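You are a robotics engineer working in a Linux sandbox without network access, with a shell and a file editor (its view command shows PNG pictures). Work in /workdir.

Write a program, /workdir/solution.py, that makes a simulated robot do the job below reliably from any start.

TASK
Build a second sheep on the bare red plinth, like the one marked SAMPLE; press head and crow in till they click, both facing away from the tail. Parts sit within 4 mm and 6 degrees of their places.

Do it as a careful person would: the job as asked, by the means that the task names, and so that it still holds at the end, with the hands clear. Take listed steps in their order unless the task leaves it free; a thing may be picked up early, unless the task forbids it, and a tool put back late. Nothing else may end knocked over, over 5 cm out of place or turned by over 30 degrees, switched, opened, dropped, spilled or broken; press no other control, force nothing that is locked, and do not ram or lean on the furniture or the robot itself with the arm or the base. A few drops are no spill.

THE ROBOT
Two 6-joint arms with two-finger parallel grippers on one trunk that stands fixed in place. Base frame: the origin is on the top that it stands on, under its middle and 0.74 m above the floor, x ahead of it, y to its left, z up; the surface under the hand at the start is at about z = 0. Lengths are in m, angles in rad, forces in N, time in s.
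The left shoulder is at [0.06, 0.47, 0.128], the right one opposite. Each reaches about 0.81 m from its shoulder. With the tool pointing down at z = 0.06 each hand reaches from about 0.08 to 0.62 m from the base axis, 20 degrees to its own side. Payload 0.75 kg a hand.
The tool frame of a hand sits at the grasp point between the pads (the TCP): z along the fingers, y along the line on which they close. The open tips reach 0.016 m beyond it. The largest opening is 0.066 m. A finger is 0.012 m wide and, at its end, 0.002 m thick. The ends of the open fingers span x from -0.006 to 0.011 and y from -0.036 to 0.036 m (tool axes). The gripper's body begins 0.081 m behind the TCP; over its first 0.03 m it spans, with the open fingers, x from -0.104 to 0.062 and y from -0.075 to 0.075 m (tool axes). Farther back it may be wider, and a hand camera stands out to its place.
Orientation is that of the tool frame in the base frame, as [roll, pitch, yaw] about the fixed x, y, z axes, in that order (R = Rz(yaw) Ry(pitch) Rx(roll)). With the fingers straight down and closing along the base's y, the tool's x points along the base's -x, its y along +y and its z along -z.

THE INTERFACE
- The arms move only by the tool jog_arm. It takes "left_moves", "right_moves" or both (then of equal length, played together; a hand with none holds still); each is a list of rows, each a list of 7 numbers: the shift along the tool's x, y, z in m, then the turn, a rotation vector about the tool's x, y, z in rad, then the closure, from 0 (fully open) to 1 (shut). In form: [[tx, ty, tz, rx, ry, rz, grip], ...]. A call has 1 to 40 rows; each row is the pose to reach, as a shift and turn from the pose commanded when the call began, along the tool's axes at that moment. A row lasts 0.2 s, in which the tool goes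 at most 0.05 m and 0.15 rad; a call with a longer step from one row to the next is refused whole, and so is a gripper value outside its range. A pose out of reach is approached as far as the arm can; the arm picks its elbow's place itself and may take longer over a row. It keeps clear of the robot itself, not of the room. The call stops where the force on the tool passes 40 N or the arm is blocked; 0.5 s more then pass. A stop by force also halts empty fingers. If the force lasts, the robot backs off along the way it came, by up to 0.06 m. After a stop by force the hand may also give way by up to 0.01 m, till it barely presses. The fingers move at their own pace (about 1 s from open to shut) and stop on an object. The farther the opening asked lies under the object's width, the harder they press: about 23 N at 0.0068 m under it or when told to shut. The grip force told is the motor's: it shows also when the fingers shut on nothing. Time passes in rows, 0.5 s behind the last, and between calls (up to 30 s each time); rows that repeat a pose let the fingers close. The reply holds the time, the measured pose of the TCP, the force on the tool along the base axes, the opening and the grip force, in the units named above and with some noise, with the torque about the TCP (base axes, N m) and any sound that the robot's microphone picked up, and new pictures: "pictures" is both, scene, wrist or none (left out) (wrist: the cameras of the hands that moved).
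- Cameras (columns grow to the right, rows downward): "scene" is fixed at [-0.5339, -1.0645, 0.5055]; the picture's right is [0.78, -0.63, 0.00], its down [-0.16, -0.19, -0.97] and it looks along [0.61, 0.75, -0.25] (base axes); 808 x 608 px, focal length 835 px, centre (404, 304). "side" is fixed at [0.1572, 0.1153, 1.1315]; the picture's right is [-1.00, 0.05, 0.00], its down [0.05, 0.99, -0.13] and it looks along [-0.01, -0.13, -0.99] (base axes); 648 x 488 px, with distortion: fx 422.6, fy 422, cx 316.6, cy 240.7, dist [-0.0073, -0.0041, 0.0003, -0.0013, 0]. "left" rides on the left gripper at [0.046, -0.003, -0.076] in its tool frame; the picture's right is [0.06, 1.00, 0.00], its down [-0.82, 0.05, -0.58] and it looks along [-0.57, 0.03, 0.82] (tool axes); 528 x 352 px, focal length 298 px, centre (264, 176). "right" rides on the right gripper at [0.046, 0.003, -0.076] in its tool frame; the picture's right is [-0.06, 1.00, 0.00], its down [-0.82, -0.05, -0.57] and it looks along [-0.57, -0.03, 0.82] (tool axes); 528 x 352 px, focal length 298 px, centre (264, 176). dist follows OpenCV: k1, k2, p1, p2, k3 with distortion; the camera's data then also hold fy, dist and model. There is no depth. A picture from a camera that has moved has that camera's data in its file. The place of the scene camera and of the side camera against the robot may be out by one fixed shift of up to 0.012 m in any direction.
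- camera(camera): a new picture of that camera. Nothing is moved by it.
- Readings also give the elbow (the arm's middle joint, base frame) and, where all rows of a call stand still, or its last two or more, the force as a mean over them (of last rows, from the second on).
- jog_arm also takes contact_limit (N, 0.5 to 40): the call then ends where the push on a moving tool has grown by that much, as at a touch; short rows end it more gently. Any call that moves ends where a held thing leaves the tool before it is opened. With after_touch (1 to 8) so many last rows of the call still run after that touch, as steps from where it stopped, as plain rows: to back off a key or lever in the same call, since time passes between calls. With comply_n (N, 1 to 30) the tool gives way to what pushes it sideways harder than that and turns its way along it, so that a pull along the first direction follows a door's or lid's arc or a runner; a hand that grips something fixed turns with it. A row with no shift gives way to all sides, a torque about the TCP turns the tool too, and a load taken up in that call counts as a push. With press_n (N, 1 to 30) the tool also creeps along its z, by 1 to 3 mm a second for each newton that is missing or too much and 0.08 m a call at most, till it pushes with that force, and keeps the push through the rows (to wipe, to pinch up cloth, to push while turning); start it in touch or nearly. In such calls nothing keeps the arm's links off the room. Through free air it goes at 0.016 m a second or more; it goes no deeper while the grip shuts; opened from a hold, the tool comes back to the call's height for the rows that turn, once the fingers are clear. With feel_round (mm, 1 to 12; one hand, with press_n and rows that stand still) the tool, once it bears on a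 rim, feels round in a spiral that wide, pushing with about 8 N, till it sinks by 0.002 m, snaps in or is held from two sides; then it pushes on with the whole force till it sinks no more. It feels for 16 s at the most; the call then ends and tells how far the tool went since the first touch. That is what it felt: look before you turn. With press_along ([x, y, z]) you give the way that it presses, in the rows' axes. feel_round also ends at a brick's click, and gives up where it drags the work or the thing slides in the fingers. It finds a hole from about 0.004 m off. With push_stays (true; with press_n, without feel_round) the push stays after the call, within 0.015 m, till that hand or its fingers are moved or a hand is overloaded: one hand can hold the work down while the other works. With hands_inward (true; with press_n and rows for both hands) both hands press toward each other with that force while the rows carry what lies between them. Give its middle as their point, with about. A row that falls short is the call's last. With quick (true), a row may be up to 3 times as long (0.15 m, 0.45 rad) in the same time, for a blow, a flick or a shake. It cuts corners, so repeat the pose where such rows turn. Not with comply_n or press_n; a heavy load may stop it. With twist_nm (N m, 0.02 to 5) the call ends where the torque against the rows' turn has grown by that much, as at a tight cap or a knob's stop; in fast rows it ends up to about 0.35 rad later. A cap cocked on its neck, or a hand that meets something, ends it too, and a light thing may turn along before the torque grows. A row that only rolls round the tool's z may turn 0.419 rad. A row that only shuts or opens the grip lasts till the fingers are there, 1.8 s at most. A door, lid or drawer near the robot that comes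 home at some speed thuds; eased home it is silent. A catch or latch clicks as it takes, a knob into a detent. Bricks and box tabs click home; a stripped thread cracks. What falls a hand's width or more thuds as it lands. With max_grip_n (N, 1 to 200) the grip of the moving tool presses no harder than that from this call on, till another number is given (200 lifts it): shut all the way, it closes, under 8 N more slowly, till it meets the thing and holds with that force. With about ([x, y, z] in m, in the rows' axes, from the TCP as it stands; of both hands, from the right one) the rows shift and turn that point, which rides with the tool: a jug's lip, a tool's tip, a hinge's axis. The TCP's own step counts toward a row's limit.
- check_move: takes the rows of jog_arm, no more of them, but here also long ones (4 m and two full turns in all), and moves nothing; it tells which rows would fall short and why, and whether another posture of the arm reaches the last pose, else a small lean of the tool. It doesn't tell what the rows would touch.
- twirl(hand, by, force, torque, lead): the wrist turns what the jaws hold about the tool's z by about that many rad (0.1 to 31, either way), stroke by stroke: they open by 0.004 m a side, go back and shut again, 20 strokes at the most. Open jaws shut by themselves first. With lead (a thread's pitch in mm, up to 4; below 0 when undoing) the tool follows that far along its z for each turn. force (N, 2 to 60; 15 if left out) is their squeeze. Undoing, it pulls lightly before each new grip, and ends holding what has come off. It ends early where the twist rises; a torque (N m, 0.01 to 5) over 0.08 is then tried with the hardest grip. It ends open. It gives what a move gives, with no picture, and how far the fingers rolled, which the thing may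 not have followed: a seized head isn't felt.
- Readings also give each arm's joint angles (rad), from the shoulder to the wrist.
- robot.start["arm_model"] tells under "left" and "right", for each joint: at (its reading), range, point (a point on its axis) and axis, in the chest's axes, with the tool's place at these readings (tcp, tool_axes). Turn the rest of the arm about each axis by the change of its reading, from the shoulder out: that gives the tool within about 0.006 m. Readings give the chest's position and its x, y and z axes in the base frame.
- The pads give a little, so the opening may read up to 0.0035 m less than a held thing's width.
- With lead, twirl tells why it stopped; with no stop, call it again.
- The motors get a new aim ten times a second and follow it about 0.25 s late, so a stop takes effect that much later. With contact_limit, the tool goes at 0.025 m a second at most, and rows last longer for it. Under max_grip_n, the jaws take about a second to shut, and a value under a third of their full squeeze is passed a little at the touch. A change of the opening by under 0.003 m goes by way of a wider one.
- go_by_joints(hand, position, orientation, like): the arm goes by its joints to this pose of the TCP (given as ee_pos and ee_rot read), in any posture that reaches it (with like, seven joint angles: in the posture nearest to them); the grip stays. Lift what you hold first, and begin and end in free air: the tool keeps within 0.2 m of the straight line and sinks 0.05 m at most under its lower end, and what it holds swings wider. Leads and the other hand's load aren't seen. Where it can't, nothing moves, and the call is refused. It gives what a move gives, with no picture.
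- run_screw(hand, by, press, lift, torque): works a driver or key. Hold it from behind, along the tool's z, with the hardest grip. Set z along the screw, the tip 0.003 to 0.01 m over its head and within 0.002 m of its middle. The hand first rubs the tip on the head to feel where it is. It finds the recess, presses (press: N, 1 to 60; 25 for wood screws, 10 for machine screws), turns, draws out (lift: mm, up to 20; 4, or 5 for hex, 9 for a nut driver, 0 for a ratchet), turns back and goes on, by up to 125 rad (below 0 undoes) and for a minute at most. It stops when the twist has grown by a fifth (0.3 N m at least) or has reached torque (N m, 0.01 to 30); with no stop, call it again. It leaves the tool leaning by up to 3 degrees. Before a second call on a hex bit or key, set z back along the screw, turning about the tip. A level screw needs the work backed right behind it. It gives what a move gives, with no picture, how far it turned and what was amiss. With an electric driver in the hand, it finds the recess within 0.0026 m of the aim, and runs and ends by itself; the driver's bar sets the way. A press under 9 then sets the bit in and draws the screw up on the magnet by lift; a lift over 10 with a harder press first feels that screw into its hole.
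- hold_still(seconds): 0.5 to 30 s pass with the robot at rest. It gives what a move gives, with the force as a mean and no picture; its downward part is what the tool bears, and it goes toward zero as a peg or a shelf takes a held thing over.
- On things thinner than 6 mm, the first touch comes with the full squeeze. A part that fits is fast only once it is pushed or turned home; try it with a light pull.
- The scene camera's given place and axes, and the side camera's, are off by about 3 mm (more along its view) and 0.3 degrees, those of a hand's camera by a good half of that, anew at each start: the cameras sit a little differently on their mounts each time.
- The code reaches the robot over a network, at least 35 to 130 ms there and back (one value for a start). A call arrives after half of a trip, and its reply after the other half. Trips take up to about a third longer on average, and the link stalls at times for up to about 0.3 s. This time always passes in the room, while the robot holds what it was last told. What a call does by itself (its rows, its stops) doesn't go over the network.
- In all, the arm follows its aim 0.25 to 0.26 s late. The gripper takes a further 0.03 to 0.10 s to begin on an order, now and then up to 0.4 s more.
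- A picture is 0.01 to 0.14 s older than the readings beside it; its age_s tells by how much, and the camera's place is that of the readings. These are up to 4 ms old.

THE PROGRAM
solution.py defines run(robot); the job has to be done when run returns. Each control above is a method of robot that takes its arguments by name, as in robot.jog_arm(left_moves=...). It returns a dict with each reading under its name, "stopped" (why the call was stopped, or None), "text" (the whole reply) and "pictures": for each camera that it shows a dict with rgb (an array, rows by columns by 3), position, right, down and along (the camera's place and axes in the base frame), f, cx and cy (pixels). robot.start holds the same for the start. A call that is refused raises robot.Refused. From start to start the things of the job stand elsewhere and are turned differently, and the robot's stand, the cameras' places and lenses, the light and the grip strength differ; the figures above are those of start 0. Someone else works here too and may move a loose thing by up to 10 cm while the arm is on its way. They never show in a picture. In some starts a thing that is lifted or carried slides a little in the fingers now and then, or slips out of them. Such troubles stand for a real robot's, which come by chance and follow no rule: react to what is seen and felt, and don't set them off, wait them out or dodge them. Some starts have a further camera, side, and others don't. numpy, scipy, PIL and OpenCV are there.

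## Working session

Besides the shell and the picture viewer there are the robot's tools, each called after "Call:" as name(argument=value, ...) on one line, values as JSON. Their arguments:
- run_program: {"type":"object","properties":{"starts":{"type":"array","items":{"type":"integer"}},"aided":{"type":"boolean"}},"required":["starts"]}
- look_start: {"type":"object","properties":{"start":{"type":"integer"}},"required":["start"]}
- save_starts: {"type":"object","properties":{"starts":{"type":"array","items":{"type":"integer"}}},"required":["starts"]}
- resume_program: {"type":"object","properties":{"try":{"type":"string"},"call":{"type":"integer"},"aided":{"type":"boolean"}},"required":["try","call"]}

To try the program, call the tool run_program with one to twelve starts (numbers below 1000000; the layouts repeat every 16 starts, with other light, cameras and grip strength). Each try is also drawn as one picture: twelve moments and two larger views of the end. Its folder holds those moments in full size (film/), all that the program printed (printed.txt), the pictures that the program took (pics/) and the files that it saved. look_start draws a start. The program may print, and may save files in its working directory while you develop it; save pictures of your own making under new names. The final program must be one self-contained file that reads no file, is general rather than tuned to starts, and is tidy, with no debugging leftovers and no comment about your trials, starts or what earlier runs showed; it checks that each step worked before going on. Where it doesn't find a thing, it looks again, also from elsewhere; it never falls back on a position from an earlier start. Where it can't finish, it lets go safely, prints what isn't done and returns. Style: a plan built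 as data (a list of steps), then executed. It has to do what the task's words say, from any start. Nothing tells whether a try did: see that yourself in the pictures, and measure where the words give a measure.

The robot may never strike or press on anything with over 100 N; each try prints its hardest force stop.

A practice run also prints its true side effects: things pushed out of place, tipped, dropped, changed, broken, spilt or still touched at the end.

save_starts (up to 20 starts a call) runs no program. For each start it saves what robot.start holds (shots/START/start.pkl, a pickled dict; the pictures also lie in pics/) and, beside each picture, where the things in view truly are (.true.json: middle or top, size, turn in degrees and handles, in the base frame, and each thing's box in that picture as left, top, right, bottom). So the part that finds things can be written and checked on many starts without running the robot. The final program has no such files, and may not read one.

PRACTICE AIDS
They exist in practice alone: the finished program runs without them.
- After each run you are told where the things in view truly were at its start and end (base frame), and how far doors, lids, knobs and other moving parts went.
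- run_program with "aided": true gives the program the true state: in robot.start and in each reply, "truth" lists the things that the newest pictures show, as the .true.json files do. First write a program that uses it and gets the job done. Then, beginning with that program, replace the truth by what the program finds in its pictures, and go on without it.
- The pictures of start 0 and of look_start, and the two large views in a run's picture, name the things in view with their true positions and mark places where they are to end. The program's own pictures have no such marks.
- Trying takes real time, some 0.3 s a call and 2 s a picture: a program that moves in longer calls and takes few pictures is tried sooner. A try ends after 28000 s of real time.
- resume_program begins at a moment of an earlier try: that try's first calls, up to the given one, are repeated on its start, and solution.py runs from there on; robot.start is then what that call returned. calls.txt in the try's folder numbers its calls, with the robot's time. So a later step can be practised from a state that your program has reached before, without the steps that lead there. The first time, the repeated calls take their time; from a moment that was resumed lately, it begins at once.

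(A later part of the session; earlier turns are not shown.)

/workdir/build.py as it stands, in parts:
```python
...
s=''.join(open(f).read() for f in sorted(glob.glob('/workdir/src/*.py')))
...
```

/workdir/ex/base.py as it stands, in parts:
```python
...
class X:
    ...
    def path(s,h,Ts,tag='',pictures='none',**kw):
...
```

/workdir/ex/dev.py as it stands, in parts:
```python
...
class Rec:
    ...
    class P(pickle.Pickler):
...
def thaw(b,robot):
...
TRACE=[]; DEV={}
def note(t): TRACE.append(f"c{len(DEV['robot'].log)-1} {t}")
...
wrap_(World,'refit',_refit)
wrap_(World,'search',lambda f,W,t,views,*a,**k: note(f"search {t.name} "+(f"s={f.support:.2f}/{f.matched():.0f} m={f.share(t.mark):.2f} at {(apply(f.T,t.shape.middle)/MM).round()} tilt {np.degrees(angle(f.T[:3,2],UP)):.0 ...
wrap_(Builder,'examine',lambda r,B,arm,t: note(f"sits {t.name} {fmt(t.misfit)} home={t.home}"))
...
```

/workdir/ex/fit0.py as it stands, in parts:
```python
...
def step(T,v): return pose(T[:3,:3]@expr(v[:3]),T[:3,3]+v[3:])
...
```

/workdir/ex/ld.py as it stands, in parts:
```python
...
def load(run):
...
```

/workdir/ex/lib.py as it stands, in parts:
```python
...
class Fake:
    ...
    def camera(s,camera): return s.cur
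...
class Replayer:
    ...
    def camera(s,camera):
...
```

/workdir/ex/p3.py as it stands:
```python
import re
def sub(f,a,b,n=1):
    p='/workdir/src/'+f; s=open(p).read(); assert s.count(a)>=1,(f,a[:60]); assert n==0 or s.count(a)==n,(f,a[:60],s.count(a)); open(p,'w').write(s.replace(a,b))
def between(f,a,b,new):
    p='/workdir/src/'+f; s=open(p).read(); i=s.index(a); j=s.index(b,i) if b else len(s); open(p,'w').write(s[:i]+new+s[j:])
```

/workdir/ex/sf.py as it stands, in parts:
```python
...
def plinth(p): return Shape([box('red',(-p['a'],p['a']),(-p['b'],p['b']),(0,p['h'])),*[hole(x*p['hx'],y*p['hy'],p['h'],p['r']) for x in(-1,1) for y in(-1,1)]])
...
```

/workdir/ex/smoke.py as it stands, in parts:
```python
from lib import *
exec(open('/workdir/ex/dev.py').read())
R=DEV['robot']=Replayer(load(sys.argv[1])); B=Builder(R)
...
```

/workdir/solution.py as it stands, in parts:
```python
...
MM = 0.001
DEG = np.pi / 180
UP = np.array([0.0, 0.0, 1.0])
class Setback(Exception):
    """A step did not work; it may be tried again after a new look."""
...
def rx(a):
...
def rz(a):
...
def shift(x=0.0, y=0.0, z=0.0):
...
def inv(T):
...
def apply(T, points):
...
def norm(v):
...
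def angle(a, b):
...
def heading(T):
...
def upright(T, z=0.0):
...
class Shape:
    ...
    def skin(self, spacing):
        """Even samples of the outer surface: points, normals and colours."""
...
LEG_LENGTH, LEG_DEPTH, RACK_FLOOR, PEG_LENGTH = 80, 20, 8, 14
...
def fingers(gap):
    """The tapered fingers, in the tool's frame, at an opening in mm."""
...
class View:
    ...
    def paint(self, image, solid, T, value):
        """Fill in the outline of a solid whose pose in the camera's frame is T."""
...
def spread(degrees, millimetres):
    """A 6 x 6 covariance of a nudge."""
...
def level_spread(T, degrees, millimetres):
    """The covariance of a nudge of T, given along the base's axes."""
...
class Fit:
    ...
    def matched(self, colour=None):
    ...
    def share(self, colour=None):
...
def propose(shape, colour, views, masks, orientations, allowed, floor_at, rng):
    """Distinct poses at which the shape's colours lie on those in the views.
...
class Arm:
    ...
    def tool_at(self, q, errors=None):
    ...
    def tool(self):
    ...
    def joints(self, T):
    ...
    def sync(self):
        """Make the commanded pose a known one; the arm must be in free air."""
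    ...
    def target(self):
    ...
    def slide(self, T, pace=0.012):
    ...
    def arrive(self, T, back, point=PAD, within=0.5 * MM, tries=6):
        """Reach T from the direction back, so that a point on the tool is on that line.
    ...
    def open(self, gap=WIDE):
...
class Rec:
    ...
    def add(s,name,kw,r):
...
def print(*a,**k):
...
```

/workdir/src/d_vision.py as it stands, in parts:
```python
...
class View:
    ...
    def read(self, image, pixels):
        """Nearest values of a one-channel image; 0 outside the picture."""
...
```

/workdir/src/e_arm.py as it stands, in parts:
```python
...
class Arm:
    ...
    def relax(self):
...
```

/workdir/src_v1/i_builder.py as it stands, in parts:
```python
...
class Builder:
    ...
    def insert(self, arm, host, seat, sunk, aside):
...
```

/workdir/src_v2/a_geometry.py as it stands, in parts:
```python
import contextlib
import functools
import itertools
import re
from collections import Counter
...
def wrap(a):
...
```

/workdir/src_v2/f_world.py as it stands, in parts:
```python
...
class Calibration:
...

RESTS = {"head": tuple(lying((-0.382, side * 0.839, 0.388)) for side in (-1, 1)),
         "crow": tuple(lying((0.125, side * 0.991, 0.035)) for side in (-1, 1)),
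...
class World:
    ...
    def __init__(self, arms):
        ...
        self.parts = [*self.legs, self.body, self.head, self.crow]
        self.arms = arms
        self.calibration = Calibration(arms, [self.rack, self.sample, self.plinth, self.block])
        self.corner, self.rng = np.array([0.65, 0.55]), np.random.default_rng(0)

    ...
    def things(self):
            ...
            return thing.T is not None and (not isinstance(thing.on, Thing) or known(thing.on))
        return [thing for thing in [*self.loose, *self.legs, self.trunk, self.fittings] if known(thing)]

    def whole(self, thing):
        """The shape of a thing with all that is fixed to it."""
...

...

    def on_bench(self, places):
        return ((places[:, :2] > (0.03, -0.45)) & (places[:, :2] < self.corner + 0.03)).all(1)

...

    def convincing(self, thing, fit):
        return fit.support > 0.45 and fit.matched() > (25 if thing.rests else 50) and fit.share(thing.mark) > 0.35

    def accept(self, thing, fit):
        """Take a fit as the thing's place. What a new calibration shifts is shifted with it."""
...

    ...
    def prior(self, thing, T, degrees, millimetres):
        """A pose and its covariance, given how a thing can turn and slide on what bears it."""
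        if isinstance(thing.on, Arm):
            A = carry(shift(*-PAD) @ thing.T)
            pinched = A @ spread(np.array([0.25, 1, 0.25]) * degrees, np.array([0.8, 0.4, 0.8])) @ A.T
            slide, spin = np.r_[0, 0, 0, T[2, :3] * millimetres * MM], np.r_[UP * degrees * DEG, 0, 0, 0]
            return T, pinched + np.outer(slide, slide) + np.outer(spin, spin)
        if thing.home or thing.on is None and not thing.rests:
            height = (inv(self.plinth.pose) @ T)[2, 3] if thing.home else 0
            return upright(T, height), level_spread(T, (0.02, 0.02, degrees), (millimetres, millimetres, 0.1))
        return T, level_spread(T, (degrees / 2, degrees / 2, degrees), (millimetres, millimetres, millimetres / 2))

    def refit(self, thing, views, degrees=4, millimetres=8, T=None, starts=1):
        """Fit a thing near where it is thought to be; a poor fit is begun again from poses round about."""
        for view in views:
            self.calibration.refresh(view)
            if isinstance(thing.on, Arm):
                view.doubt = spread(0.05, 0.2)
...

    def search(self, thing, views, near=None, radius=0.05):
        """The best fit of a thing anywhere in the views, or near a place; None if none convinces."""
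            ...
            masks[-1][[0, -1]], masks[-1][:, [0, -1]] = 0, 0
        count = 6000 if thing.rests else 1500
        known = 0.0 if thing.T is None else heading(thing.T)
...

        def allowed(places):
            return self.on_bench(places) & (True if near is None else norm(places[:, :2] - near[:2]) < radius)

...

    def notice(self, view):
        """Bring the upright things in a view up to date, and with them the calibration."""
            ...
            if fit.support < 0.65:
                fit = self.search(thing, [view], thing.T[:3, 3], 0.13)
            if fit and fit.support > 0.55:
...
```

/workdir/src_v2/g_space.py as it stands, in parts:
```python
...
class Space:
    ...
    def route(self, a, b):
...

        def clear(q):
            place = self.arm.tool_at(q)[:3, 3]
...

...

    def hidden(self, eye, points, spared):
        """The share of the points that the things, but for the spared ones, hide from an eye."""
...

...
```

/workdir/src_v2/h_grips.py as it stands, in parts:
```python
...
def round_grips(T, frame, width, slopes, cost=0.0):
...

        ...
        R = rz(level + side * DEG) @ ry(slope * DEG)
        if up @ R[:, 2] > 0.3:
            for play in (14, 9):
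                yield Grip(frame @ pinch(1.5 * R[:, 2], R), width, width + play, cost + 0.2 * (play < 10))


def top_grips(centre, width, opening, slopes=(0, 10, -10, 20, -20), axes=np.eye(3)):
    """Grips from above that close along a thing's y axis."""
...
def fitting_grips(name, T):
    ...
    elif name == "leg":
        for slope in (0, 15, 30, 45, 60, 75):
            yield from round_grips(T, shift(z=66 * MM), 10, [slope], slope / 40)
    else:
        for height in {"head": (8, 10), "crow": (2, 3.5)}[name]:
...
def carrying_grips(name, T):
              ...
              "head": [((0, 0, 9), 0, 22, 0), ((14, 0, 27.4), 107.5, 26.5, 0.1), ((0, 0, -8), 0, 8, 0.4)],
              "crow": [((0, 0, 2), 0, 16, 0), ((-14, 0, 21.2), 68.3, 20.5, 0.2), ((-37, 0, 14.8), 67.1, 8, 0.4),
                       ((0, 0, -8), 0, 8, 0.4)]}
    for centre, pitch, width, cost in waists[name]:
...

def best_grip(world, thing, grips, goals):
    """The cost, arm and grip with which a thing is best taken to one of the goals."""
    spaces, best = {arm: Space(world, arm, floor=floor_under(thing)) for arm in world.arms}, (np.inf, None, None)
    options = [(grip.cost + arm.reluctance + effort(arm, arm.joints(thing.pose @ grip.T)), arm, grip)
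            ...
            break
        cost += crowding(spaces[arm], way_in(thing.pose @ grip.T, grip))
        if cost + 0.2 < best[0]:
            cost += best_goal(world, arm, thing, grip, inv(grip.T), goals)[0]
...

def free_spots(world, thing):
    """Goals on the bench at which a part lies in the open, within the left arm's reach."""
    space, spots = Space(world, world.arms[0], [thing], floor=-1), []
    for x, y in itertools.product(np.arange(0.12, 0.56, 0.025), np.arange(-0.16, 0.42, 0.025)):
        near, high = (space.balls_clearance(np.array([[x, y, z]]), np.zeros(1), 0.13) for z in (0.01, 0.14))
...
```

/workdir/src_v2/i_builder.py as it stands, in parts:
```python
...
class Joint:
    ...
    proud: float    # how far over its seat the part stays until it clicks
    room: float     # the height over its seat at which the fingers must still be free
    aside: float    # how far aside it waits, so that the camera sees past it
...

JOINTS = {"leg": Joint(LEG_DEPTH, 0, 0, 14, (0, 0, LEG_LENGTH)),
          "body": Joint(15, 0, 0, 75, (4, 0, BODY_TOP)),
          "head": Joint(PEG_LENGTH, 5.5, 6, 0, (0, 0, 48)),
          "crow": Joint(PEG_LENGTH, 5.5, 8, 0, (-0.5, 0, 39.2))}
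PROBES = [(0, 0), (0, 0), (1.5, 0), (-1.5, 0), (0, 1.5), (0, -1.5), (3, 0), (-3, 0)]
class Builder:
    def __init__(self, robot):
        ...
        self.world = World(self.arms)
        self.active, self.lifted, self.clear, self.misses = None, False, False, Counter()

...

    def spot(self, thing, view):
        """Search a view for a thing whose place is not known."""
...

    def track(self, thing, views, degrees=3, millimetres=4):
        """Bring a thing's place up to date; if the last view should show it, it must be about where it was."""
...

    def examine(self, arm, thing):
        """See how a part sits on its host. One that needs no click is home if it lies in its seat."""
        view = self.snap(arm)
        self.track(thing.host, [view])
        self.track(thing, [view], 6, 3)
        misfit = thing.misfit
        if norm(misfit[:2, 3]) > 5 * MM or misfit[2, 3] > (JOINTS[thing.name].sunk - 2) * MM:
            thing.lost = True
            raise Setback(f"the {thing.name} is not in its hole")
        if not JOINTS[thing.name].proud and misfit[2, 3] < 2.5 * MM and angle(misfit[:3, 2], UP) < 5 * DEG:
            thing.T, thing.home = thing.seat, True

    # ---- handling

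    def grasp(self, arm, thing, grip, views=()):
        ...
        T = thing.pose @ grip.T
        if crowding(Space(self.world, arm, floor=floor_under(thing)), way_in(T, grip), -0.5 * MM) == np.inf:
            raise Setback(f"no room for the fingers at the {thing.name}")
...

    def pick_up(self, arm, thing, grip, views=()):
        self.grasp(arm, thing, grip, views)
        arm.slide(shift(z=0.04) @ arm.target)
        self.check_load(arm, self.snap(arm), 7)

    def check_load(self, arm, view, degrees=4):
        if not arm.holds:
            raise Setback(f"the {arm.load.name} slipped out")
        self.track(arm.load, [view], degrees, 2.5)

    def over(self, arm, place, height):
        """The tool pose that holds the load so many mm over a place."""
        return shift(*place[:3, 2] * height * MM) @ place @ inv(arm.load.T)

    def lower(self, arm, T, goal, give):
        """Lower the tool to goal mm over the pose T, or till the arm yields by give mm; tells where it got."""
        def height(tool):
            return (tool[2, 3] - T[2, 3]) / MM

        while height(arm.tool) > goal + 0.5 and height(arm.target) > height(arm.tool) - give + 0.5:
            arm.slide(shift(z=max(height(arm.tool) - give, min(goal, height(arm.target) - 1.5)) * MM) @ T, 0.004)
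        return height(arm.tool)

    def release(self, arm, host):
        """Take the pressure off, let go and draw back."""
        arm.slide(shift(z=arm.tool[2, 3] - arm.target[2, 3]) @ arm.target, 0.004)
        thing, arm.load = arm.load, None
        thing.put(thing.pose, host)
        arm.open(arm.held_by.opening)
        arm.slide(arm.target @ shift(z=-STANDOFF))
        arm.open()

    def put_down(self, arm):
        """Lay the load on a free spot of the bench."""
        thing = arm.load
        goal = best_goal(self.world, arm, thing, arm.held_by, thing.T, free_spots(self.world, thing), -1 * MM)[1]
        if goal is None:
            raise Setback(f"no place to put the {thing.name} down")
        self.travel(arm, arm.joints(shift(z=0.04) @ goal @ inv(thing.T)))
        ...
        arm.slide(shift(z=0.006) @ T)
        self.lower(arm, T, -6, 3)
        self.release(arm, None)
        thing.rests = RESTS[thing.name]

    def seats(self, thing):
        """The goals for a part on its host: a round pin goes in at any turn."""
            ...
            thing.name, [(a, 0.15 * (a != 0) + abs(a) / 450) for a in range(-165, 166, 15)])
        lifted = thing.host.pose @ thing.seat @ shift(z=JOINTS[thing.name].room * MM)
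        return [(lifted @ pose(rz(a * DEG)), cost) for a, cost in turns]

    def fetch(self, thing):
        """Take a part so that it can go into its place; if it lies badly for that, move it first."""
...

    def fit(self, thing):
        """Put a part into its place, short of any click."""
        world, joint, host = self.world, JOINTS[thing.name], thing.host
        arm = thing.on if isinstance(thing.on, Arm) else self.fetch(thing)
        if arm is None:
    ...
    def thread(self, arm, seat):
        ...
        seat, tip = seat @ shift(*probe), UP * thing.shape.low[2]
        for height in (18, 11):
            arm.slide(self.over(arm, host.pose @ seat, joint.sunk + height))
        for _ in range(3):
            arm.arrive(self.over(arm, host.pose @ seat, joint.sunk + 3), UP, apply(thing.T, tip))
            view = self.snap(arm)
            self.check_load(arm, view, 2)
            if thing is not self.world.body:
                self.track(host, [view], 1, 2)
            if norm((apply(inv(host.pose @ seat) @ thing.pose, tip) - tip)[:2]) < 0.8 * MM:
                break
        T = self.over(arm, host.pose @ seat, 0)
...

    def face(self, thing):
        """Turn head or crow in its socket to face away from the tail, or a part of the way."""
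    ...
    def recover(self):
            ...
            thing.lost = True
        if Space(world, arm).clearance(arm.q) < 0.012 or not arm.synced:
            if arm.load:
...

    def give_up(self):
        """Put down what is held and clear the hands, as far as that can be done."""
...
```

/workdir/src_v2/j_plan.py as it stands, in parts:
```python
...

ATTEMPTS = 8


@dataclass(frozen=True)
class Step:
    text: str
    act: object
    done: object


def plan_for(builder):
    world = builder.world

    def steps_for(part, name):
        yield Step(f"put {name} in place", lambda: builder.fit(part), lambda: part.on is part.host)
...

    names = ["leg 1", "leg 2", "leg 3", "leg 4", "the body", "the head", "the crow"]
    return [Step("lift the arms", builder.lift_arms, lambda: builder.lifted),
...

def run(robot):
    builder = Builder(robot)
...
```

View /workdir/v/a.png

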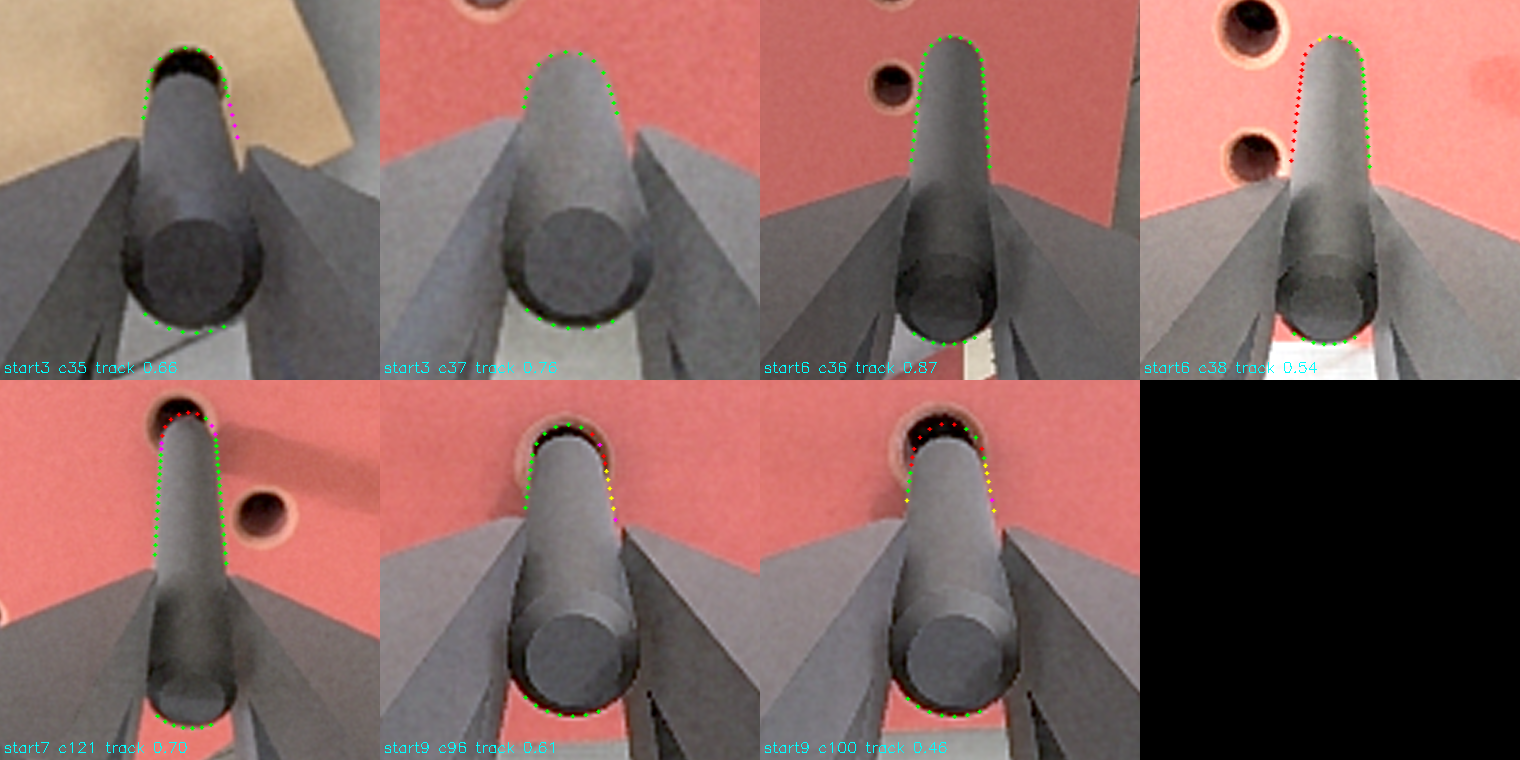

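```bash
cd /workdir && cat > /tmp/e.py <<'EOF'
import sys; sys.path.insert(0,'/workdir/ex')
from p3 import *
F='f_world.py'
sub(F,'''        self.arms = arms
        self.calibration''','''        self.arms, self.foreseen = arms, []
        self.calibration''')
between(F,'        return [thing for thing in [*self.loose, *self.legs','    def whole(','''        return list(filter(known, [*self.loose, *self.legs, self.trunk, self.fittings, *self.foreseen]))

    def place(self, part):
        """The pose that a part has, or will have, in its seat."""
        host = part.host
        return (host.pose if host.host in (None, host.on) else self.place(host)) @ part.seat

    @contextlib.contextmanager
    def foreseeing(self, part):
        """Count on the parts that go in before a part, as if they were in their places already."""
        earlier = [other for other in self.parts[:self.parts.index(part)] if other.on is not other.host]
        self.foreseen = [replace(other, T=self.place(other), on=None) for other in earlier]
        try:
            yield
        finally:
            self.foreseen = []

''')
between(F,'    def on_bench(','    def on_bench(','''    def unclaimed(self, thing, view, colours, border):
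        """The part of a view in which no other thing shows one of the colours."""
        taken = np.zeros_like(view.free)
        for shape, T in self.others(thing, view):
            for solid in shape.solids:
                if solid.colour in colours:
                    view.paint(taken, solid, inv(view.T) @ T, 1)
        return view.free * (1 - cv2.dilate(taken, np.ones((border, border), np.uint8)))

''')
between(F,'    def convincing(','    def accept(','''    def convincing(self, thing, fit, least):
        return fit.support > least and fit.matched() > (45 if thing.rests else 110) * least and (
            fit.share(thing.mark) > 0.8 * least)

''')
between(F,'        if thing.home or thing.on is None and not thing.rests:','    def refit(','''        if thing.home or thing.on is None and not thing.rests:
            height = (inv(self.plinth.pose) @ T)[2, 3] if thing.home else 0
            return upright(T, height), level_spread(T, (0.02, 0.02, degrees), (millimetres, millimetres, 0.1))
        if thing.on:
            misfit = inv(self.place(thing)) @ T
            T = self.place(thing) @ pose(rz(heading(misfit)), UP * misfit[2, 3])
            return T, level_spread(T, (1.5, 1.5, degrees), (0.7, 0.7, millimetres))
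        return T, level_spread(T, (degrees / 2, degrees / 2, degrees), (millimetres, millimetres, millimetres / 2))

''')
sub(F,'''            if isinstance(thing.on, Arm):
                view.doubt = spread(0.05, 0.2)
''','''            if thing.on and not thing.home:
                view.doubt = spread(0.05, 0.3)
''')
between(F,'    def search(','        count = 6000','''    def search(self, thing, views, where=None, least=0.45):
        """The best fit of a thing in the views, at the places that pass the test where; None if none convinces."""
        masks = []
        for view in views:
            self.calibration.refresh(view)
            masks.append(self.unclaimed(thing, view, (thing.colour, "other"), 5))
            masks[-1][[0, -1]], masks[-1][:, [0, -1]] = 0, 0
''')
between(F,'            return self.on_bench(places) & (True','    def notice(','''            return self.on_bench(places) & (where(places) if where else True)

        guesses = [thing.pose] if thing.T is not None else []
        guesses += propose(self.whole(thing), thing.colour, views, masks, orientations, allowed,
                           self.floor_at if thing.rests else None, self.rng)
        fits = [self.refit(thing, views, 24 if thing.rests else 10, 10, T) for T in guesses]
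        fits = [fit for fit in fits if self.convincing(thing, fit, least) and allowed(fit.T[None, :3, 3])[0]]
        return max(fits, key=lambda fit: fit.merit, default=None)

''')
sub(F,'self.search(thing, [view], thing.T[:3, 3], 0.13)','self.search(thing, [view], around([thing.middle], 0.13))')
sub(F,'''RESTS = {''','''def around(centres, radius, inside=True):
    """A test for places: are they within a radius of one of the centres, or of none?"""
    return lambda places: inside == (norm(places[:, None, :2] - np.reshape(centres, (-1, 3))[:, :2]) < radius).any(1)


RESTS = {''')

F='g_space.py'
between(F,'        def clear(q):','    def hidden(','''        def clear(q, taper):
            place = self.arm.tool_at(q)[:3, 3]
            margins = [min(room + taper * norm(place - p), 5 * MM + 0.6 * taper * norm(place - p)) for p, room in ends]
            return self.clearance(q) >= min(0.9 * MARGIN, *margins)

        for taper, tries in ((0.2, 51), (0.05, 51), (0.1, None)):
            for vias in itertools.islice(self.detours(a, b), tries):
                marks = np.vstack([np.linspace(p, q, 2 + int(np.abs(q - p) @ [40, 40, 30, 15, 15, 8]))
                                   for p, q in zip([a, *vias], [*vias, b])])
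                if all(clear(q, taper) for q in marks[np.argsort(np.arange(len(marks)) * 0.382 % 1)]):
                    return [q for q in vias for _ in range(2)] + [b]
        raise Setback(f"no free way for the {self.arm.hand} arm")

''')

F='h_grips.py'
between(F,'        if up @ R[:, 2] > 0.3:','def top_grips','''        if up @ R[:, 2] > 0.3:
            for play, shallow, extra in ((14, 1.5, 0), (9, 1.5, 0.2), (9, 3.5, 0.6)):
                yield Grip(frame @ pinch(shallow * R[:, 2], R), width, width + play, cost + extra)


''')
sub(F,'''        for slope in (0, 15, 30, 45, 60, 75):
            yield from round_grips(T, shift(z=66 * MM), 10, [slope], slope / 40)
''','''        for slope in (0, -15, -30, -45, -60, -75, 60, 75):
            yield from round_grips(T, shift(z=66 * MM), 10, [slope], abs(slope) / 40)
''')
sub(F,'''              "crow": [((0, 0, 2), 0, 16, 0), ((-14, 0, 21.2), 68.3, 20.5, 0.2), ((-37, 0, 14.8), 67.1, 8, 0.4),
                       ((0, 0, -8), 0, 8, 0.4)]}''','''              "crow": [((0, 0, 2), 0, 16, 0), ((-14, 0, 21.2), 68.3, 20.5, 0.2), ((-37, 0, 14.8), 67.1, 8, 0.4),
                       ((0, 0, -8), 0, 8, 0.4), ((16, 0, 39.8), 50, 17, 0.6)]}''')
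sub(F,'''def best_grip(world, thing, grips, goals):''','''def best_grip(world, thing, grips, goals, enough=1 * MM):''')
sub(F,'''way_in(thing.pose @ grip.T, grip))
        if cost + 0.2 < best[0]:''','''way_in(thing.pose @ grip.T, grip), enough)
        if cost + 0.2 < best[0]:''')
sub(F,'''    space, spots = Space(world, world.arms[0], [thing], floor=-1), []
''','''    with world.foreseeing(thing):
        space, spots = Space(world, world.arms[0], [thing], floor=-1), []
''')

F='i_builder.py'
sub(F,'''self.active, self.lifted, self.clear, self.misses = None, False, False, Counter()''','''self.active, self.lifted, self.clear, self.ready, self.misses = None, False, False, set(), Counter()''')
between(F,'    def spot(self','    def track(self','''    def spot(self, thing, view, **options):
        """Search a view for a thing whose place is not known. A small one stays lost till it is seen closely."""
        fit = view and self.world.search(thing, [view], **options)
        if fit:
            self.world.accept(thing, fit)
            thing.lost = bool(thing.rests)
        return bool(fit)

    def survey(self):
        for arm in self.arms:
            for x, y in SURVEY[arm.hand]:
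                missing = [thing for thing in self.world.loose if thing.T is None]
                if arm is self.left or missing:
                    view = self.look([(x, y, 0)], 0.4, [arm], lowest=SAFE_HEIGHT)
                    for thing in missing:
                        self.spot(thing, view)
        for thing in self.world.loose:
            if thing.T is None and not thing.rests:
                self.locate(thing)

    def sweep(self, thing):
        """Views in which to look for a thing: from two sides where it was, then all over the bench."""
        places, lines = list(SEARCH), []
        if thing.T is not None:
            last = thing.middle[:2]
            places = [last, last] + sorted(places, key=lambda place: norm(place - last))
        known = all(t.T is not None and not t.lost for t in (self.world.sample, self.world.lantern, self.world.plinth))
        for place in places:
            scatter = self.world.rng.normal(size=2) * 0.02
            view = self.look([(*place + scatter, 0.01)], 0.3 if known else 0.4, spared=[thing], apart_from=lines[-1:],
                             lowest=0.15 if known else SAFE_HEIGHT)
            if view:
                lines.append(view.line)
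                yield view

    def locate(self, thing):
        if not any(self.spot(thing, view) for view in self.sweep(thing)):
            raise Setback(f"the {thing.name} can't be found")

    def find(self, thing):
        """Close views of a small thing that lies about; every likely blot is looked at closely."""
        refuted = []
        if thing.T is not None and (views := self.inspect(thing)):
            return views
        for view in self.sweep(thing):
            if self.spot(thing, view, where=around(refuted, 0.03, False), least=0.33):
                if views := self.inspect(thing):
                    return views
                refuted.append(thing.T[:3, 3])
        raise Setback(f"the {thing.name} can't be found")

    def inspect(self, thing):
        """Two close views from different sides, if they show the thing and not another small one."""
        world, views, near = self.world, [], around([thing.middle], 0.07)
        points = apply(thing.pose, thing.shape.skin(0.008)[0])
        for _ in range(2):
            view = self.look(points, 0.17 + thing.shape.radius / 2, [views[0].arm] if views else None, [thing],
                             apart_from=[view.line for view in views])
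            views += [view] if view else []
        thing.lost = True
        fit = views and world.search(thing, views, near, 0.47)
        if not fit:
            return []
        for rival in world.parts:
            if rival.rests and rival.shape is not thing.shape and (rival.T is None or rival.lost) and fit.support < 0.75:
                other = world.search(rival, views, around([fit.T[:3, 3]], 0.035), fit.support)
                if other and other.merit > fit.merit:
                    world.accept(rival, other)
                    return []
        world.accept(thing, fit)
        return views

''')
between(F,'    def examine(self','    # ---- handling','''    def examine(self, arm, thing):
        """See how a part sits on its host. One that needs no click is home if it lies in its seat."""
        view, joint = self.snap(arm), JOINTS[thing.name]
        self.track(thing.host, [view])
        self.track(thing, [view], 6, 2.5)
        misfit = thing.misfit
        if norm(misfit[:2, 3]) > 4 * MM or misfit[2, 3] > (joint.sunk - 2) * MM:
            thing.lost = True
            raise Setback(f"the {thing.name} is not in its hole")
        if not joint.proud and misfit[2, 3] < joint.slack * MM and angle(misfit[:3, 2], UP) < 5 * DEG:
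            thing.T, thing.home = thing.seat, True

''')
between(F,'    def pick_up(self','    def over(self','''    def pick_up(self, arm, thing, grip, views=()):
        self.grasp(arm, thing, grip, views)
        arm.slide(shift(z=0.04) @ arm.target)
        self.check_load(arm, self.snap(arm), 3 if thing.name == "leg" else 7)

    def check_load(self, arm, view, degrees=4):
        """See that the load is still held, and how it lies in the fingers."""
        world, thing = self.world, arm.load
        if not arm.holds:
            raise Setback(f"the {thing.name} slipped out")
        view.free = world.unclaimed(thing, view, ["hole"], 9)
        fit = world.refit(thing, [view], degrees, 2.5, starts=8)
        if fit.support < 0.55:
            fit = max(fit, world.refit(thing, [view], 15, 6, starts=16), key=lambda fit: fit.support)
        if fit.support > 0.4:
            world.accept(thing, fit)

''')
between(F,'    def lower(self','    def put_down(','''    def lower(self, arm, T, goal, give):
        """Lower the tool to goal mm over the pose T, or till it has stuck for give mm of the way; tells where it got."""
        def height(tool):
            return (tool[2, 3] - T[2, 3]) / MM

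        stuck = 0
        while height(arm.tool) > goal + 0.5 and stuck < give and height(arm.tool) - height(arm.target) < give + 7:
            before = height(arm.tool)
            arm.slide(shift(z=(height(arm.target) - 2) * MM) @ T, 0.004)
            stuck = max(0, stuck + 2 - 2.5 * (before - height(arm.tool)))
        return height(arm.tool)

    def release(self, arm, host):
        """Take the pressure off, let go and draw back."""
        thing, arm.load = arm.load, None
        thing.put(thing.pose, host)
        if host:
            thing.T = thing.seat @ pose(rz(heading(thing.misfit)), UP * JOINTS[thing.name].proud * MM)
        arm.relax()
        arm.open(arm.held_by.opening)
        arm.slide(arm.target @ shift(z=-STANDOFF))
        arm.open()

''')
sub(F,'''        self.lower(arm, T, -6, 3)
''','''        self.lower(arm, T, -6, 3.5)
''')
sub(F,'''        lifted = thing.host.pose @ thing.seat @ shift''','''        lifted = self.world.place(thing) @ shift''')
between(F,'    def fetch(self','    def fit(self','''    def fitting_grip(self, thing):
        if thing.name == "leg" and thing.pose[2, 2] < -0.1:
            thing.put(thing.pose @ pose(rx(np.pi), UP * LEG_LENGTH * MM))
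        return best_grip(self.world, thing, list(fitting_grips(thing.name, thing.pose)), self.seats(thing))

    def move_aside(self, thing, views):
        """Lay a part in the open, if need be with a grip that brushes past its neighbours; tells if there is one."""
        grips, spots = list(carrying_grips(thing.name, thing.pose)), free_spots(self.world, thing)
        for enough in (1 * MM, -1.5 * MM):
            _, arm, grip = best_grip(self.world, thing, grips, spots, enough)
            if arm:
                self.pick_up(arm, thing, grip, views)
                self.put_down(arm)
                return True
        return False

    def lay_ready(self, thing):
        """See that head or crow can be taken once the sheep stands; if not, move it now."""
        if isinstance(thing.on, Arm):
            self.put_down(thing.on)
        views = self.find(thing)
        with self.world.foreseeing(thing):
            cost = self.fitting_grip(thing)[0]
        if cost < 2.5 or not self.move_aside(thing, views):
            self.ready.add(thing)

    def fetch(self, thing):
        """Take a part so that it can go into its place; if it lies badly for that, move it first."""
        views = self.find(thing) if thing.rests and thing.on is None else []
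        _, arm, grip = self.fitting_grip(thing)
        if arm:
            self.pick_up(arm, thing, grip, views)
        elif not self.move_aside(thing, views):
            raise Setback(f"no grip on the {thing.name}")
        return arm

''')
between(F,'        for height in (18, 11):','    def face(self','''        for height in (18, 11):
            arm.slide(self.over(arm, host.pose @ seat, joint.sunk + height))
        arm.arrive(self.over(arm, host.pose @ seat, joint.sunk + 3.5), UP, apply(thing.T, tip))
        T = self.over(arm, host.pose @ seat, 0)
        if self.lower(arm, T, joint.sunk - 6, 5.5) > joint.sunk - 4:
            self.misses[thing] += 1
            raise Setback(f"the {thing.name} did not enter its hole")
        self.lower(arm, T, joint.proud - 1, 3.5)

''')
sub(F,'way_in(T, grip), -0.5 * MM) == np.inf','way_in(T, grip), -2.5 * MM) == np.inf')
between(F,'        if Space(world, arm).clearance(arm.q) < 0.012','    def give_up(','''        for _ in range(3 if arm.load else 1):
            if Space(world, arm).clearance(arm.q) < 0.012 or not arm.synced:
                if arm.load is None:
                    arm.open(max(arm.gap, arm.held_by.opening if arm.held_by and arm.gap > 6 else 0))
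                arm.slide(shift(z=0.03) @ arm.tool if arm.load else arm.tool @ shift(z=-0.035))
            if not arm.synced:
                arm.sync()
        if arm.load is None:
            arm.open()
        for thing in world.loose + world.legs:
            if thing.lost and thing.host and thing.T is not None:
                thing.put(thing.pose)
                thing.rests, thing.lost = RESTS[thing.name], True
            elif thing.lost:
                self.locate(thing)

''')
sub(F,'''    room: float ''','''    slack: float    # how far over its seat a part without a click may seem to be
    room: float ''')
sub(F,'Joint(LEG_DEPTH, 0, 0, 14,','Joint(LEG_DEPTH, 0, 5, 0, 14,')
sub(F,'Joint(15, 0, 0, 75,','Joint(15, 0, 2.5, 0, 75,')
sub(F,'Joint(PEG_LENGTH, 5.5, 6, 0,','Joint(PEG_LENGTH, 5.5, 0, 6, 0,')
sub(F,'Joint(PEG_LENGTH, 5.5, 8, 0,','Joint(PEG_LENGTH, 5.5, 0, 8, 0,')

F='j_plan.py'
between(F,'ATTEMPTS = 8','def plan_for','''@dataclass(frozen=True)
class Step:
    """A step is worked on till it is done; one that isn't needed is passed over after its attempts."""
    text: str
    act: object
    done: object
    attempts: int = 10
    needed: bool = True


''')
between(F,'    names = [','def run(','''    def ready_step(part):
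        return Step(f"lay the {part.name} ready", lambda: builder.lay_ready(part), lambda: part in builder.ready, 4, False)

    names = ["leg 1", "leg 2", "leg 3", "leg 4", "the body", "the head", "the crow"]
    return [Step("lift the arms", builder.lift_arms, lambda: builder.lifted),
            Step("find the things", builder.survey, lambda: all(t.T is not None or t.rests for t in world.loose)),
            ready_step(world.head),
            ready_step(world.crow),
            *[step for part, name in zip(world.parts, names) for step in steps_for(part, name)],
            Step("clear the hands", builder.clear_hands, lambda: builder.clear)]


def execute(builder, plan):
    """Work on the first step that isn't done, till all are done or a needed one has used up its attempts."""
    tried, upset = Counter(), False
    while step := next((s for s in plan if not s.done() and (s.needed or upset or tried[s] < s.attempts)), None):
        if tried[step] >= step.attempts + upset * 3:
            builder.give_up()
            print("Not done:", "; ".join(s.text for s in plan[plan.index(step):-1] or [step]))
            return
        try:
            tried[step] += 1
            if upset:
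                builder.recover()
                tried[step] -= 1
            else:
                step.act()
            upset = False
        except Setback as setback:
            print(f"{step.text}: {setback}")
            upset = True
    print("The second sheep is built.")


''')
EOF
python /tmp/e.py && cat ex/smoke.py && python build.py && python -c "import solution" && python -m pyflakes solution.py 2>&1 | head
```

```text
from lib import *
exec(open('/workdir/ex/dev.py').read())
R=DEV['robot']=Replayer(load(sys.argv[1])); B=Builder(R)
try: execute(B,plan_for(B))
except SystemExit: pass
except Exception: traceback.print_exc(limit=-4)
builtins.print('\n'.join(TRACE[:60]))
1938 lines
python3.13: No module named pyflakes
```

```bash
cd /workdir && cat > /tmp/e.py <<'EOF'
import sys; sys.path.insert(0,'/workdir/ex')
from p3 import *
F='j_plan.py'
between(F,'    while step := next(','            if upset:','''    while step := next((s for s in plan if not s.done() and (s.needed or tried[s] < s.attempts)), None):
        tried[step] += 1
        if tried[step] > step.attempts:
            builder.give_up()
            print("Not done:", "; ".join(s.text for s in plan[plan.index(step):-1] or [step]))
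            return
        try:
''')
F='i_builder.py'
sub(F,'''    def seats(self, thing):''','''    def empty_hands(self, keep=None):
        for arm in self.arms:
            if arm.load not in (None, keep):
                self.put_down(arm)

    def seats(self, thing):''')
sub(F,'''        if isinstance(thing.on, Arm):
            self.put_down(thing.on)
        views = self.find''','''        self.empty_hands()
        views = self.find''')
sub(F,'''        arm = thing.on if isinstance(thing.on, Arm) else''','''        self.empty_hands(keep=thing)
        arm = thing.on if isinstance(thing.on, Arm) else''')
sub(F,'''        for arm in self.arms:
            with contextlib.suppress(Setback):
                if arm.load:
                    self.put_down(arm)
        with contextlib.suppress(Setback):
            self.clear_hands()
''','''        for act in (self.recover, self.empty_hands, self.clear_hands):
            with contextlib.suppress(Setback):
                act()
''')
s=open('/workdir/ex/dev.py').read()
s=s.replace("""    finally:
""","""    finally:
        try: verdict(robot)
        except Exception as e: TRACE.append('no verdict '+repr(e))
""").replace("def run(robot):","""def verdict(robot):
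    T={}
    for cam in ('scene','left'):
        for t in robot.camera(camera=cam).get('truth') or []: T[t['name'],tuple(t['centre'])]=t
    if not T: return
    g=lambda n:[t for k,t in T.items() if k[0]==n]; B=g('woolly sheep body')[0]; P=g('red drilled plinth')[0]; out=[]
    F=inv(pose(rz(B['yaw']*DEG),(*P['centre'][:2],0)))
    for n in ('black dowel leg','woolly sheep body','black sheep head','wooden crow'):
        for t in g(n): out.append(f"{n.split()[-1][0]}{(apply(F,t['centre'])/MM).round().astype(int)}"+('' if 'leg' in n else f"y{np.degrees(wrap((t['yaw']-(P if t is B else B)['yaw'])*DEG)):.0f}t{t['tilt']}"))
    note('VERDICT '+re.sub(' +',' ',' '.join(out)))
def run(robot):""")
s=s.replace("""if f or a else None)""","""if f or a or k else None)""")
open('/workdir/ex/dev.py','w').write(s)
EOF
python /tmp/e.py && cat > ex/hd.py <<'EOF'
# hd.py RUN lo hi name: weak search for a small thing in every picture of a stretch (world from the last checkpoint)
from lib import *
exec(open('/workdir/ex/dev.py').read())
run_,lo,hi,name=sys.argv[1],int(sys.argv[2]),int(sys.argv[3]),sys.argv[4]; R=DEV['robot']=Replayer(load(run_))
C=pickle.load(open(f'/workdir/runs/{run_}/checks.pkl','rb')); B=thaw(C[int(sys.argv[5])][2],R); R.arms=B.arms; W=B.world; W.foreseen=[]; t=getattr(W,name); R.i=lo
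while R.i<hi:
    k=next(i for i in range(R.i+1,len(R.L)) if R.L[i]['call']=='camera'); arm=getattr(B,R.L[k]['kw']['camera'])
    v=B.snap(arm); W.notice(v); t.T=None; t0=time.time(); W.search(t,[v],least=.3)
builtins.print('\n'.join(x for x in TRACE if name in x))
EOF
export OMP_NUM_THREADS=1; time python ex/hd.py 016_start1 7 59 head 2
```

```text
c9 search head -
c11 search head s=0.44/15 m=0.48 at [259. -45.  31.] tilt 26
c13 search head -
c15 search head -
c17 search head s=0.37/17 m=0.45 at [249. -68.  29.] tilt 83
c20 search head -
c22 search head -
c24 search head -
c26 search head -
c28 search head -
c31 search head -
c33 search head -
c35 search head -
c38 search head -
c40 search head s=0.35/18 m=0.40 at [256. -88.  36.] tilt 81
c43 search head -
c45 search head -
c47 search head -
c50 search head s=0.60/18 m=0.48 at [ 502. -417.   37.] tilt 31
c52 search head s=0.57/21 m=0.42 at [ 316. -180.   32.] tilt 83
c54 search head -
c57 search head -
c59 search head -
real	0m21.493s
user	0m21.229s
sys	0m0.224s
```

```bash
cd /workdir && cat > ex/gp.py <<'EOF'
# gp.py RUN CHECK name: grip planning for a part at a checkpoint
from lib import *
exec(open('/workdir/ex/dev.py').read())
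run_,name=sys.argv[1],sys.argv[3]; R=DEV['robot']=Replayer(load(run_))
C=pickle.load(open(f'/workdir/runs/{run_}/checks.pkl','rb')); B=thaw(C[int(sys.argv[2])][2],R); W=B.world; W.foreseen=[]; t=getattr(W,name)
with W.foreseeing(t): B.fitting_grip(t)
G=list(carrying_grips(name,t.pose)); S=free_spots(W,t)
for e in (1,-1.5): best_grip(W,t,G,S,e*MM)
builtins.print(len(G),len(S),'bottom',t.bottom,'\n'.join(TRACE))
if len(sys.argv)>4:
    sp=Space(W,B.left,floor=floor_under(t)); rows=[]
    for g in G:
        if g.opening-g.width>10: continue
        c=[sp.reaches(T,gap,8*MM)/MM for T,gap in way_in(t.pose@g.T,g)]
        rows.append((min(c),g.width,round(g.cost,1),np.degrees(angle(-(t.pose@g.T)[:3,2],UP)).round(),np.round(c,1)))
    for w in sorted({(r[1],r[2]) for r in rows}): builtins.print(max((r for r in rows if r[1:3]==w),key=lambda r:r[0]))
EOF
export OMP_NUM_THREADS=1; time python ex/gp.py 016_start8 43 crow v
```

```text
2178 240 bottom 0.0007782163461405121 c0 grip crow 18.0s left cost 2.77 w17/26 at [14. -3. 40.] slope 91 tilt 18
c0 grip crow 45.4s left cost 2.77 w17/26 at [14. -3. 40.] slope 91 tilt 18
(np.float64(0.9290683493417828), 8, 0.6, np.float64(0.0), array([0.9, 0.9, 5.8, 8. , 8. , 8. ]))
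(np.float64(1.738722930067816), 8, 1.0, np.float64(0.0), array([1.7, 2.9, 6.9, 8. , 8. , 8. ]))
(np.float64(0.2931026901714425), 16, 0.2, np.float64(25.0), array([0.7, 0.3, 4.1, 8. , 8. , 8. ]))
(np.float64(2.109659276500626), 16, 0.6, np.float64(25.0), array([2.5, 2.1, 5.7, 8. , 8. , 8. ]))
(np.float64(1.660468462310779), 17, 0.8, np.float64(18.0), array([1.7, 3.5, 4.6, 8. , 8. , 8. ]))
(np.float64(2.5284785336803766), 17, 1.2, np.float64(21.0), array([2.5, 2.8, 6.2, 8. , 8. , 8. ]))
(np.float64(0.5912778773337137), 20.5, 0.4, np.float64(0.0), array([1.8, 0.6, 3.9, 8. , 8. , 8. ]))
(np.float64(1.1638270051805046), 20.5, 0.8, np.float64(15.0), array([2.1, 1.2, 7.7, 8. , 8. , 8. ]))
real	1m16.188s
user	1m16.001s
sys	0m0.160s
```

```bash
cd /workdir && cat > /tmp/e.py <<'EOF'
import sys; sys.path.insert(0,'/workdir/ex')
from p3 import *
between('h_grips.py','    spaces, best = {arm: Space(world, arm, floor','def free_spots','''    spaces = {arm: Space(world, arm, floor=floor_under(thing)) for arm in world.arms}
    outlook = min((cost for _, cost in goals), default=0) + 0.5
    queue = sorted((grip.cost + arm.reluctance + effort(arm, arm.joints(thing.pose @ grip.T)) + outlook, k, 0, arm, grip)
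                   for k, (grip, arm) in enumerate(itertools.product(grips, world.arms)))
    while queue and queue[0][0] < np.inf:
        cost, k, stage, arm, grip = heapq.heappop(queue)
        if stage == 0:
            cost += crowding(spaces[arm], way_in(thing.pose @ grip.T, grip), enough)
        elif stage == 1:
            cost += best_goal(world, arm, thing, grip, inv(grip.T), goals)[0] - outlook
        else:
            return cost, arm, grip
        heapq.heappush(queue, (cost, k, stage + 1, arm, grip))
    return np.inf, None, None


''')
sub('a_geometry.py','import functools\n','import functools\nimport heapq\n')
EOF
python /tmp/e.py; cat > ex/lint.py <<'EOF'
import ast,sys,dis,builtins,re
src=open('/workdir/solution.py').read(); G={}; exec(src,G)
def walk(c):
    for i in dis.get_instructions(c):
        if i.opname in('LOAD_GLOBAL',) and i.argval not in G and not hasattr(builtins,i.argval): print('undefined',i.argval,c.co_name)
    for k in c.co_consts:
        if hasattr(k,'co_code'): walk(k)
walk(compile(src,'s','exec')); t=ast.parse(src)
defs={n.name for n in ast.walk(t) if isinstance(n,(ast.FunctionDef,ast.ClassDef))}|{x.id for n in t.body if isinstance(n,ast.Assign) for g in n.targets for x in ast.walk(g) if isinstance(x,ast.Name)}
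for d in defs:
    if len(re.findall(r'\b'+d+r'\b',src))<2 and d not in('run','__init__'): print('unused',d)
stored={n.attr for n in ast.walk(t) if isinstance(n,ast.Attribute) and isinstance(n.ctx,ast.Store)}|defs|{n.target.id for n in ast.walk(t) if isinstance(n,ast.AnnAssign)}
for n in ast.walk(t):
    if isinstance(n,ast.Attribute) and isinstance(n.value,ast.Name) and n.value.id in('self','world','arm','thing','builder','joint','view','grip','fit','space','part') and n.attr not in stored: print('attr?',n.value.id,n.attr,n.lineno)
print('long lines',[i+1 for i,l in enumerate(src.split('\n')) if len(l)>120])
EOF
export OMP_NUM_THREADS=1; python build.py; python ex/lint.py; time python ex/gp.py 016_start8 43 crow;  python ex/smoke.py 016_start0 | cut -c1-150 | tail -30; ./mk.sh
```

```text
1944 lines
unused wrap
long lines [1389, 1400, 1586, 1666, 1909]
2178 240 bottom 0.0007782163461405121 c0 grip crow 11.4s left cost 2.77 w17/26 at [14. -3. 40.] slope 91 tilt 18
c0 grip crow 13.3s left cost 2.77 w17/26 at [14. -3. 40.] slope 91 tilt 18
c9 search rack s=0.92/144 m=0.88 at [221. 335.  14.] tilt 0
c9 search plinth s=0.88/108 m=0.71 at [334. 178.  20.] tilt 0
c9 search body s=0.91/87 m=0.70 at [394. 380.  30.] tilt 0
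c9 search crow s=0.69/38 m=0.72 at [170.  57.   8.] tilt 88
c11 search plinth s=0.85/120 m=0.83 at [332. 168.  20.] tilt 0
c11 search sample s=0.81/229 m=0.78 at [533. 136.  97.] tilt 0
c13 search block s=0.76/82 m=0.62 at [260. -17.  12.] tilt 0
c17 search lantern s=0.92/79 m=0.92 at [ 260. -248.  114.] tilt 0
c17 search head s=0.50/27 m=0.51 at [156.  59.  21.] tilt 160
2037 lines
real	0m27.375s
user	0m27.190s
sys	0m0.180s
Traceback (most recent call last):
  File "<string>", line 1578, in inspect
  File "<string>", line 1518, in look
  File "<string>", line 1499, in snap
  File "<string>", line 801, in snap
KeyError: 'left'
```

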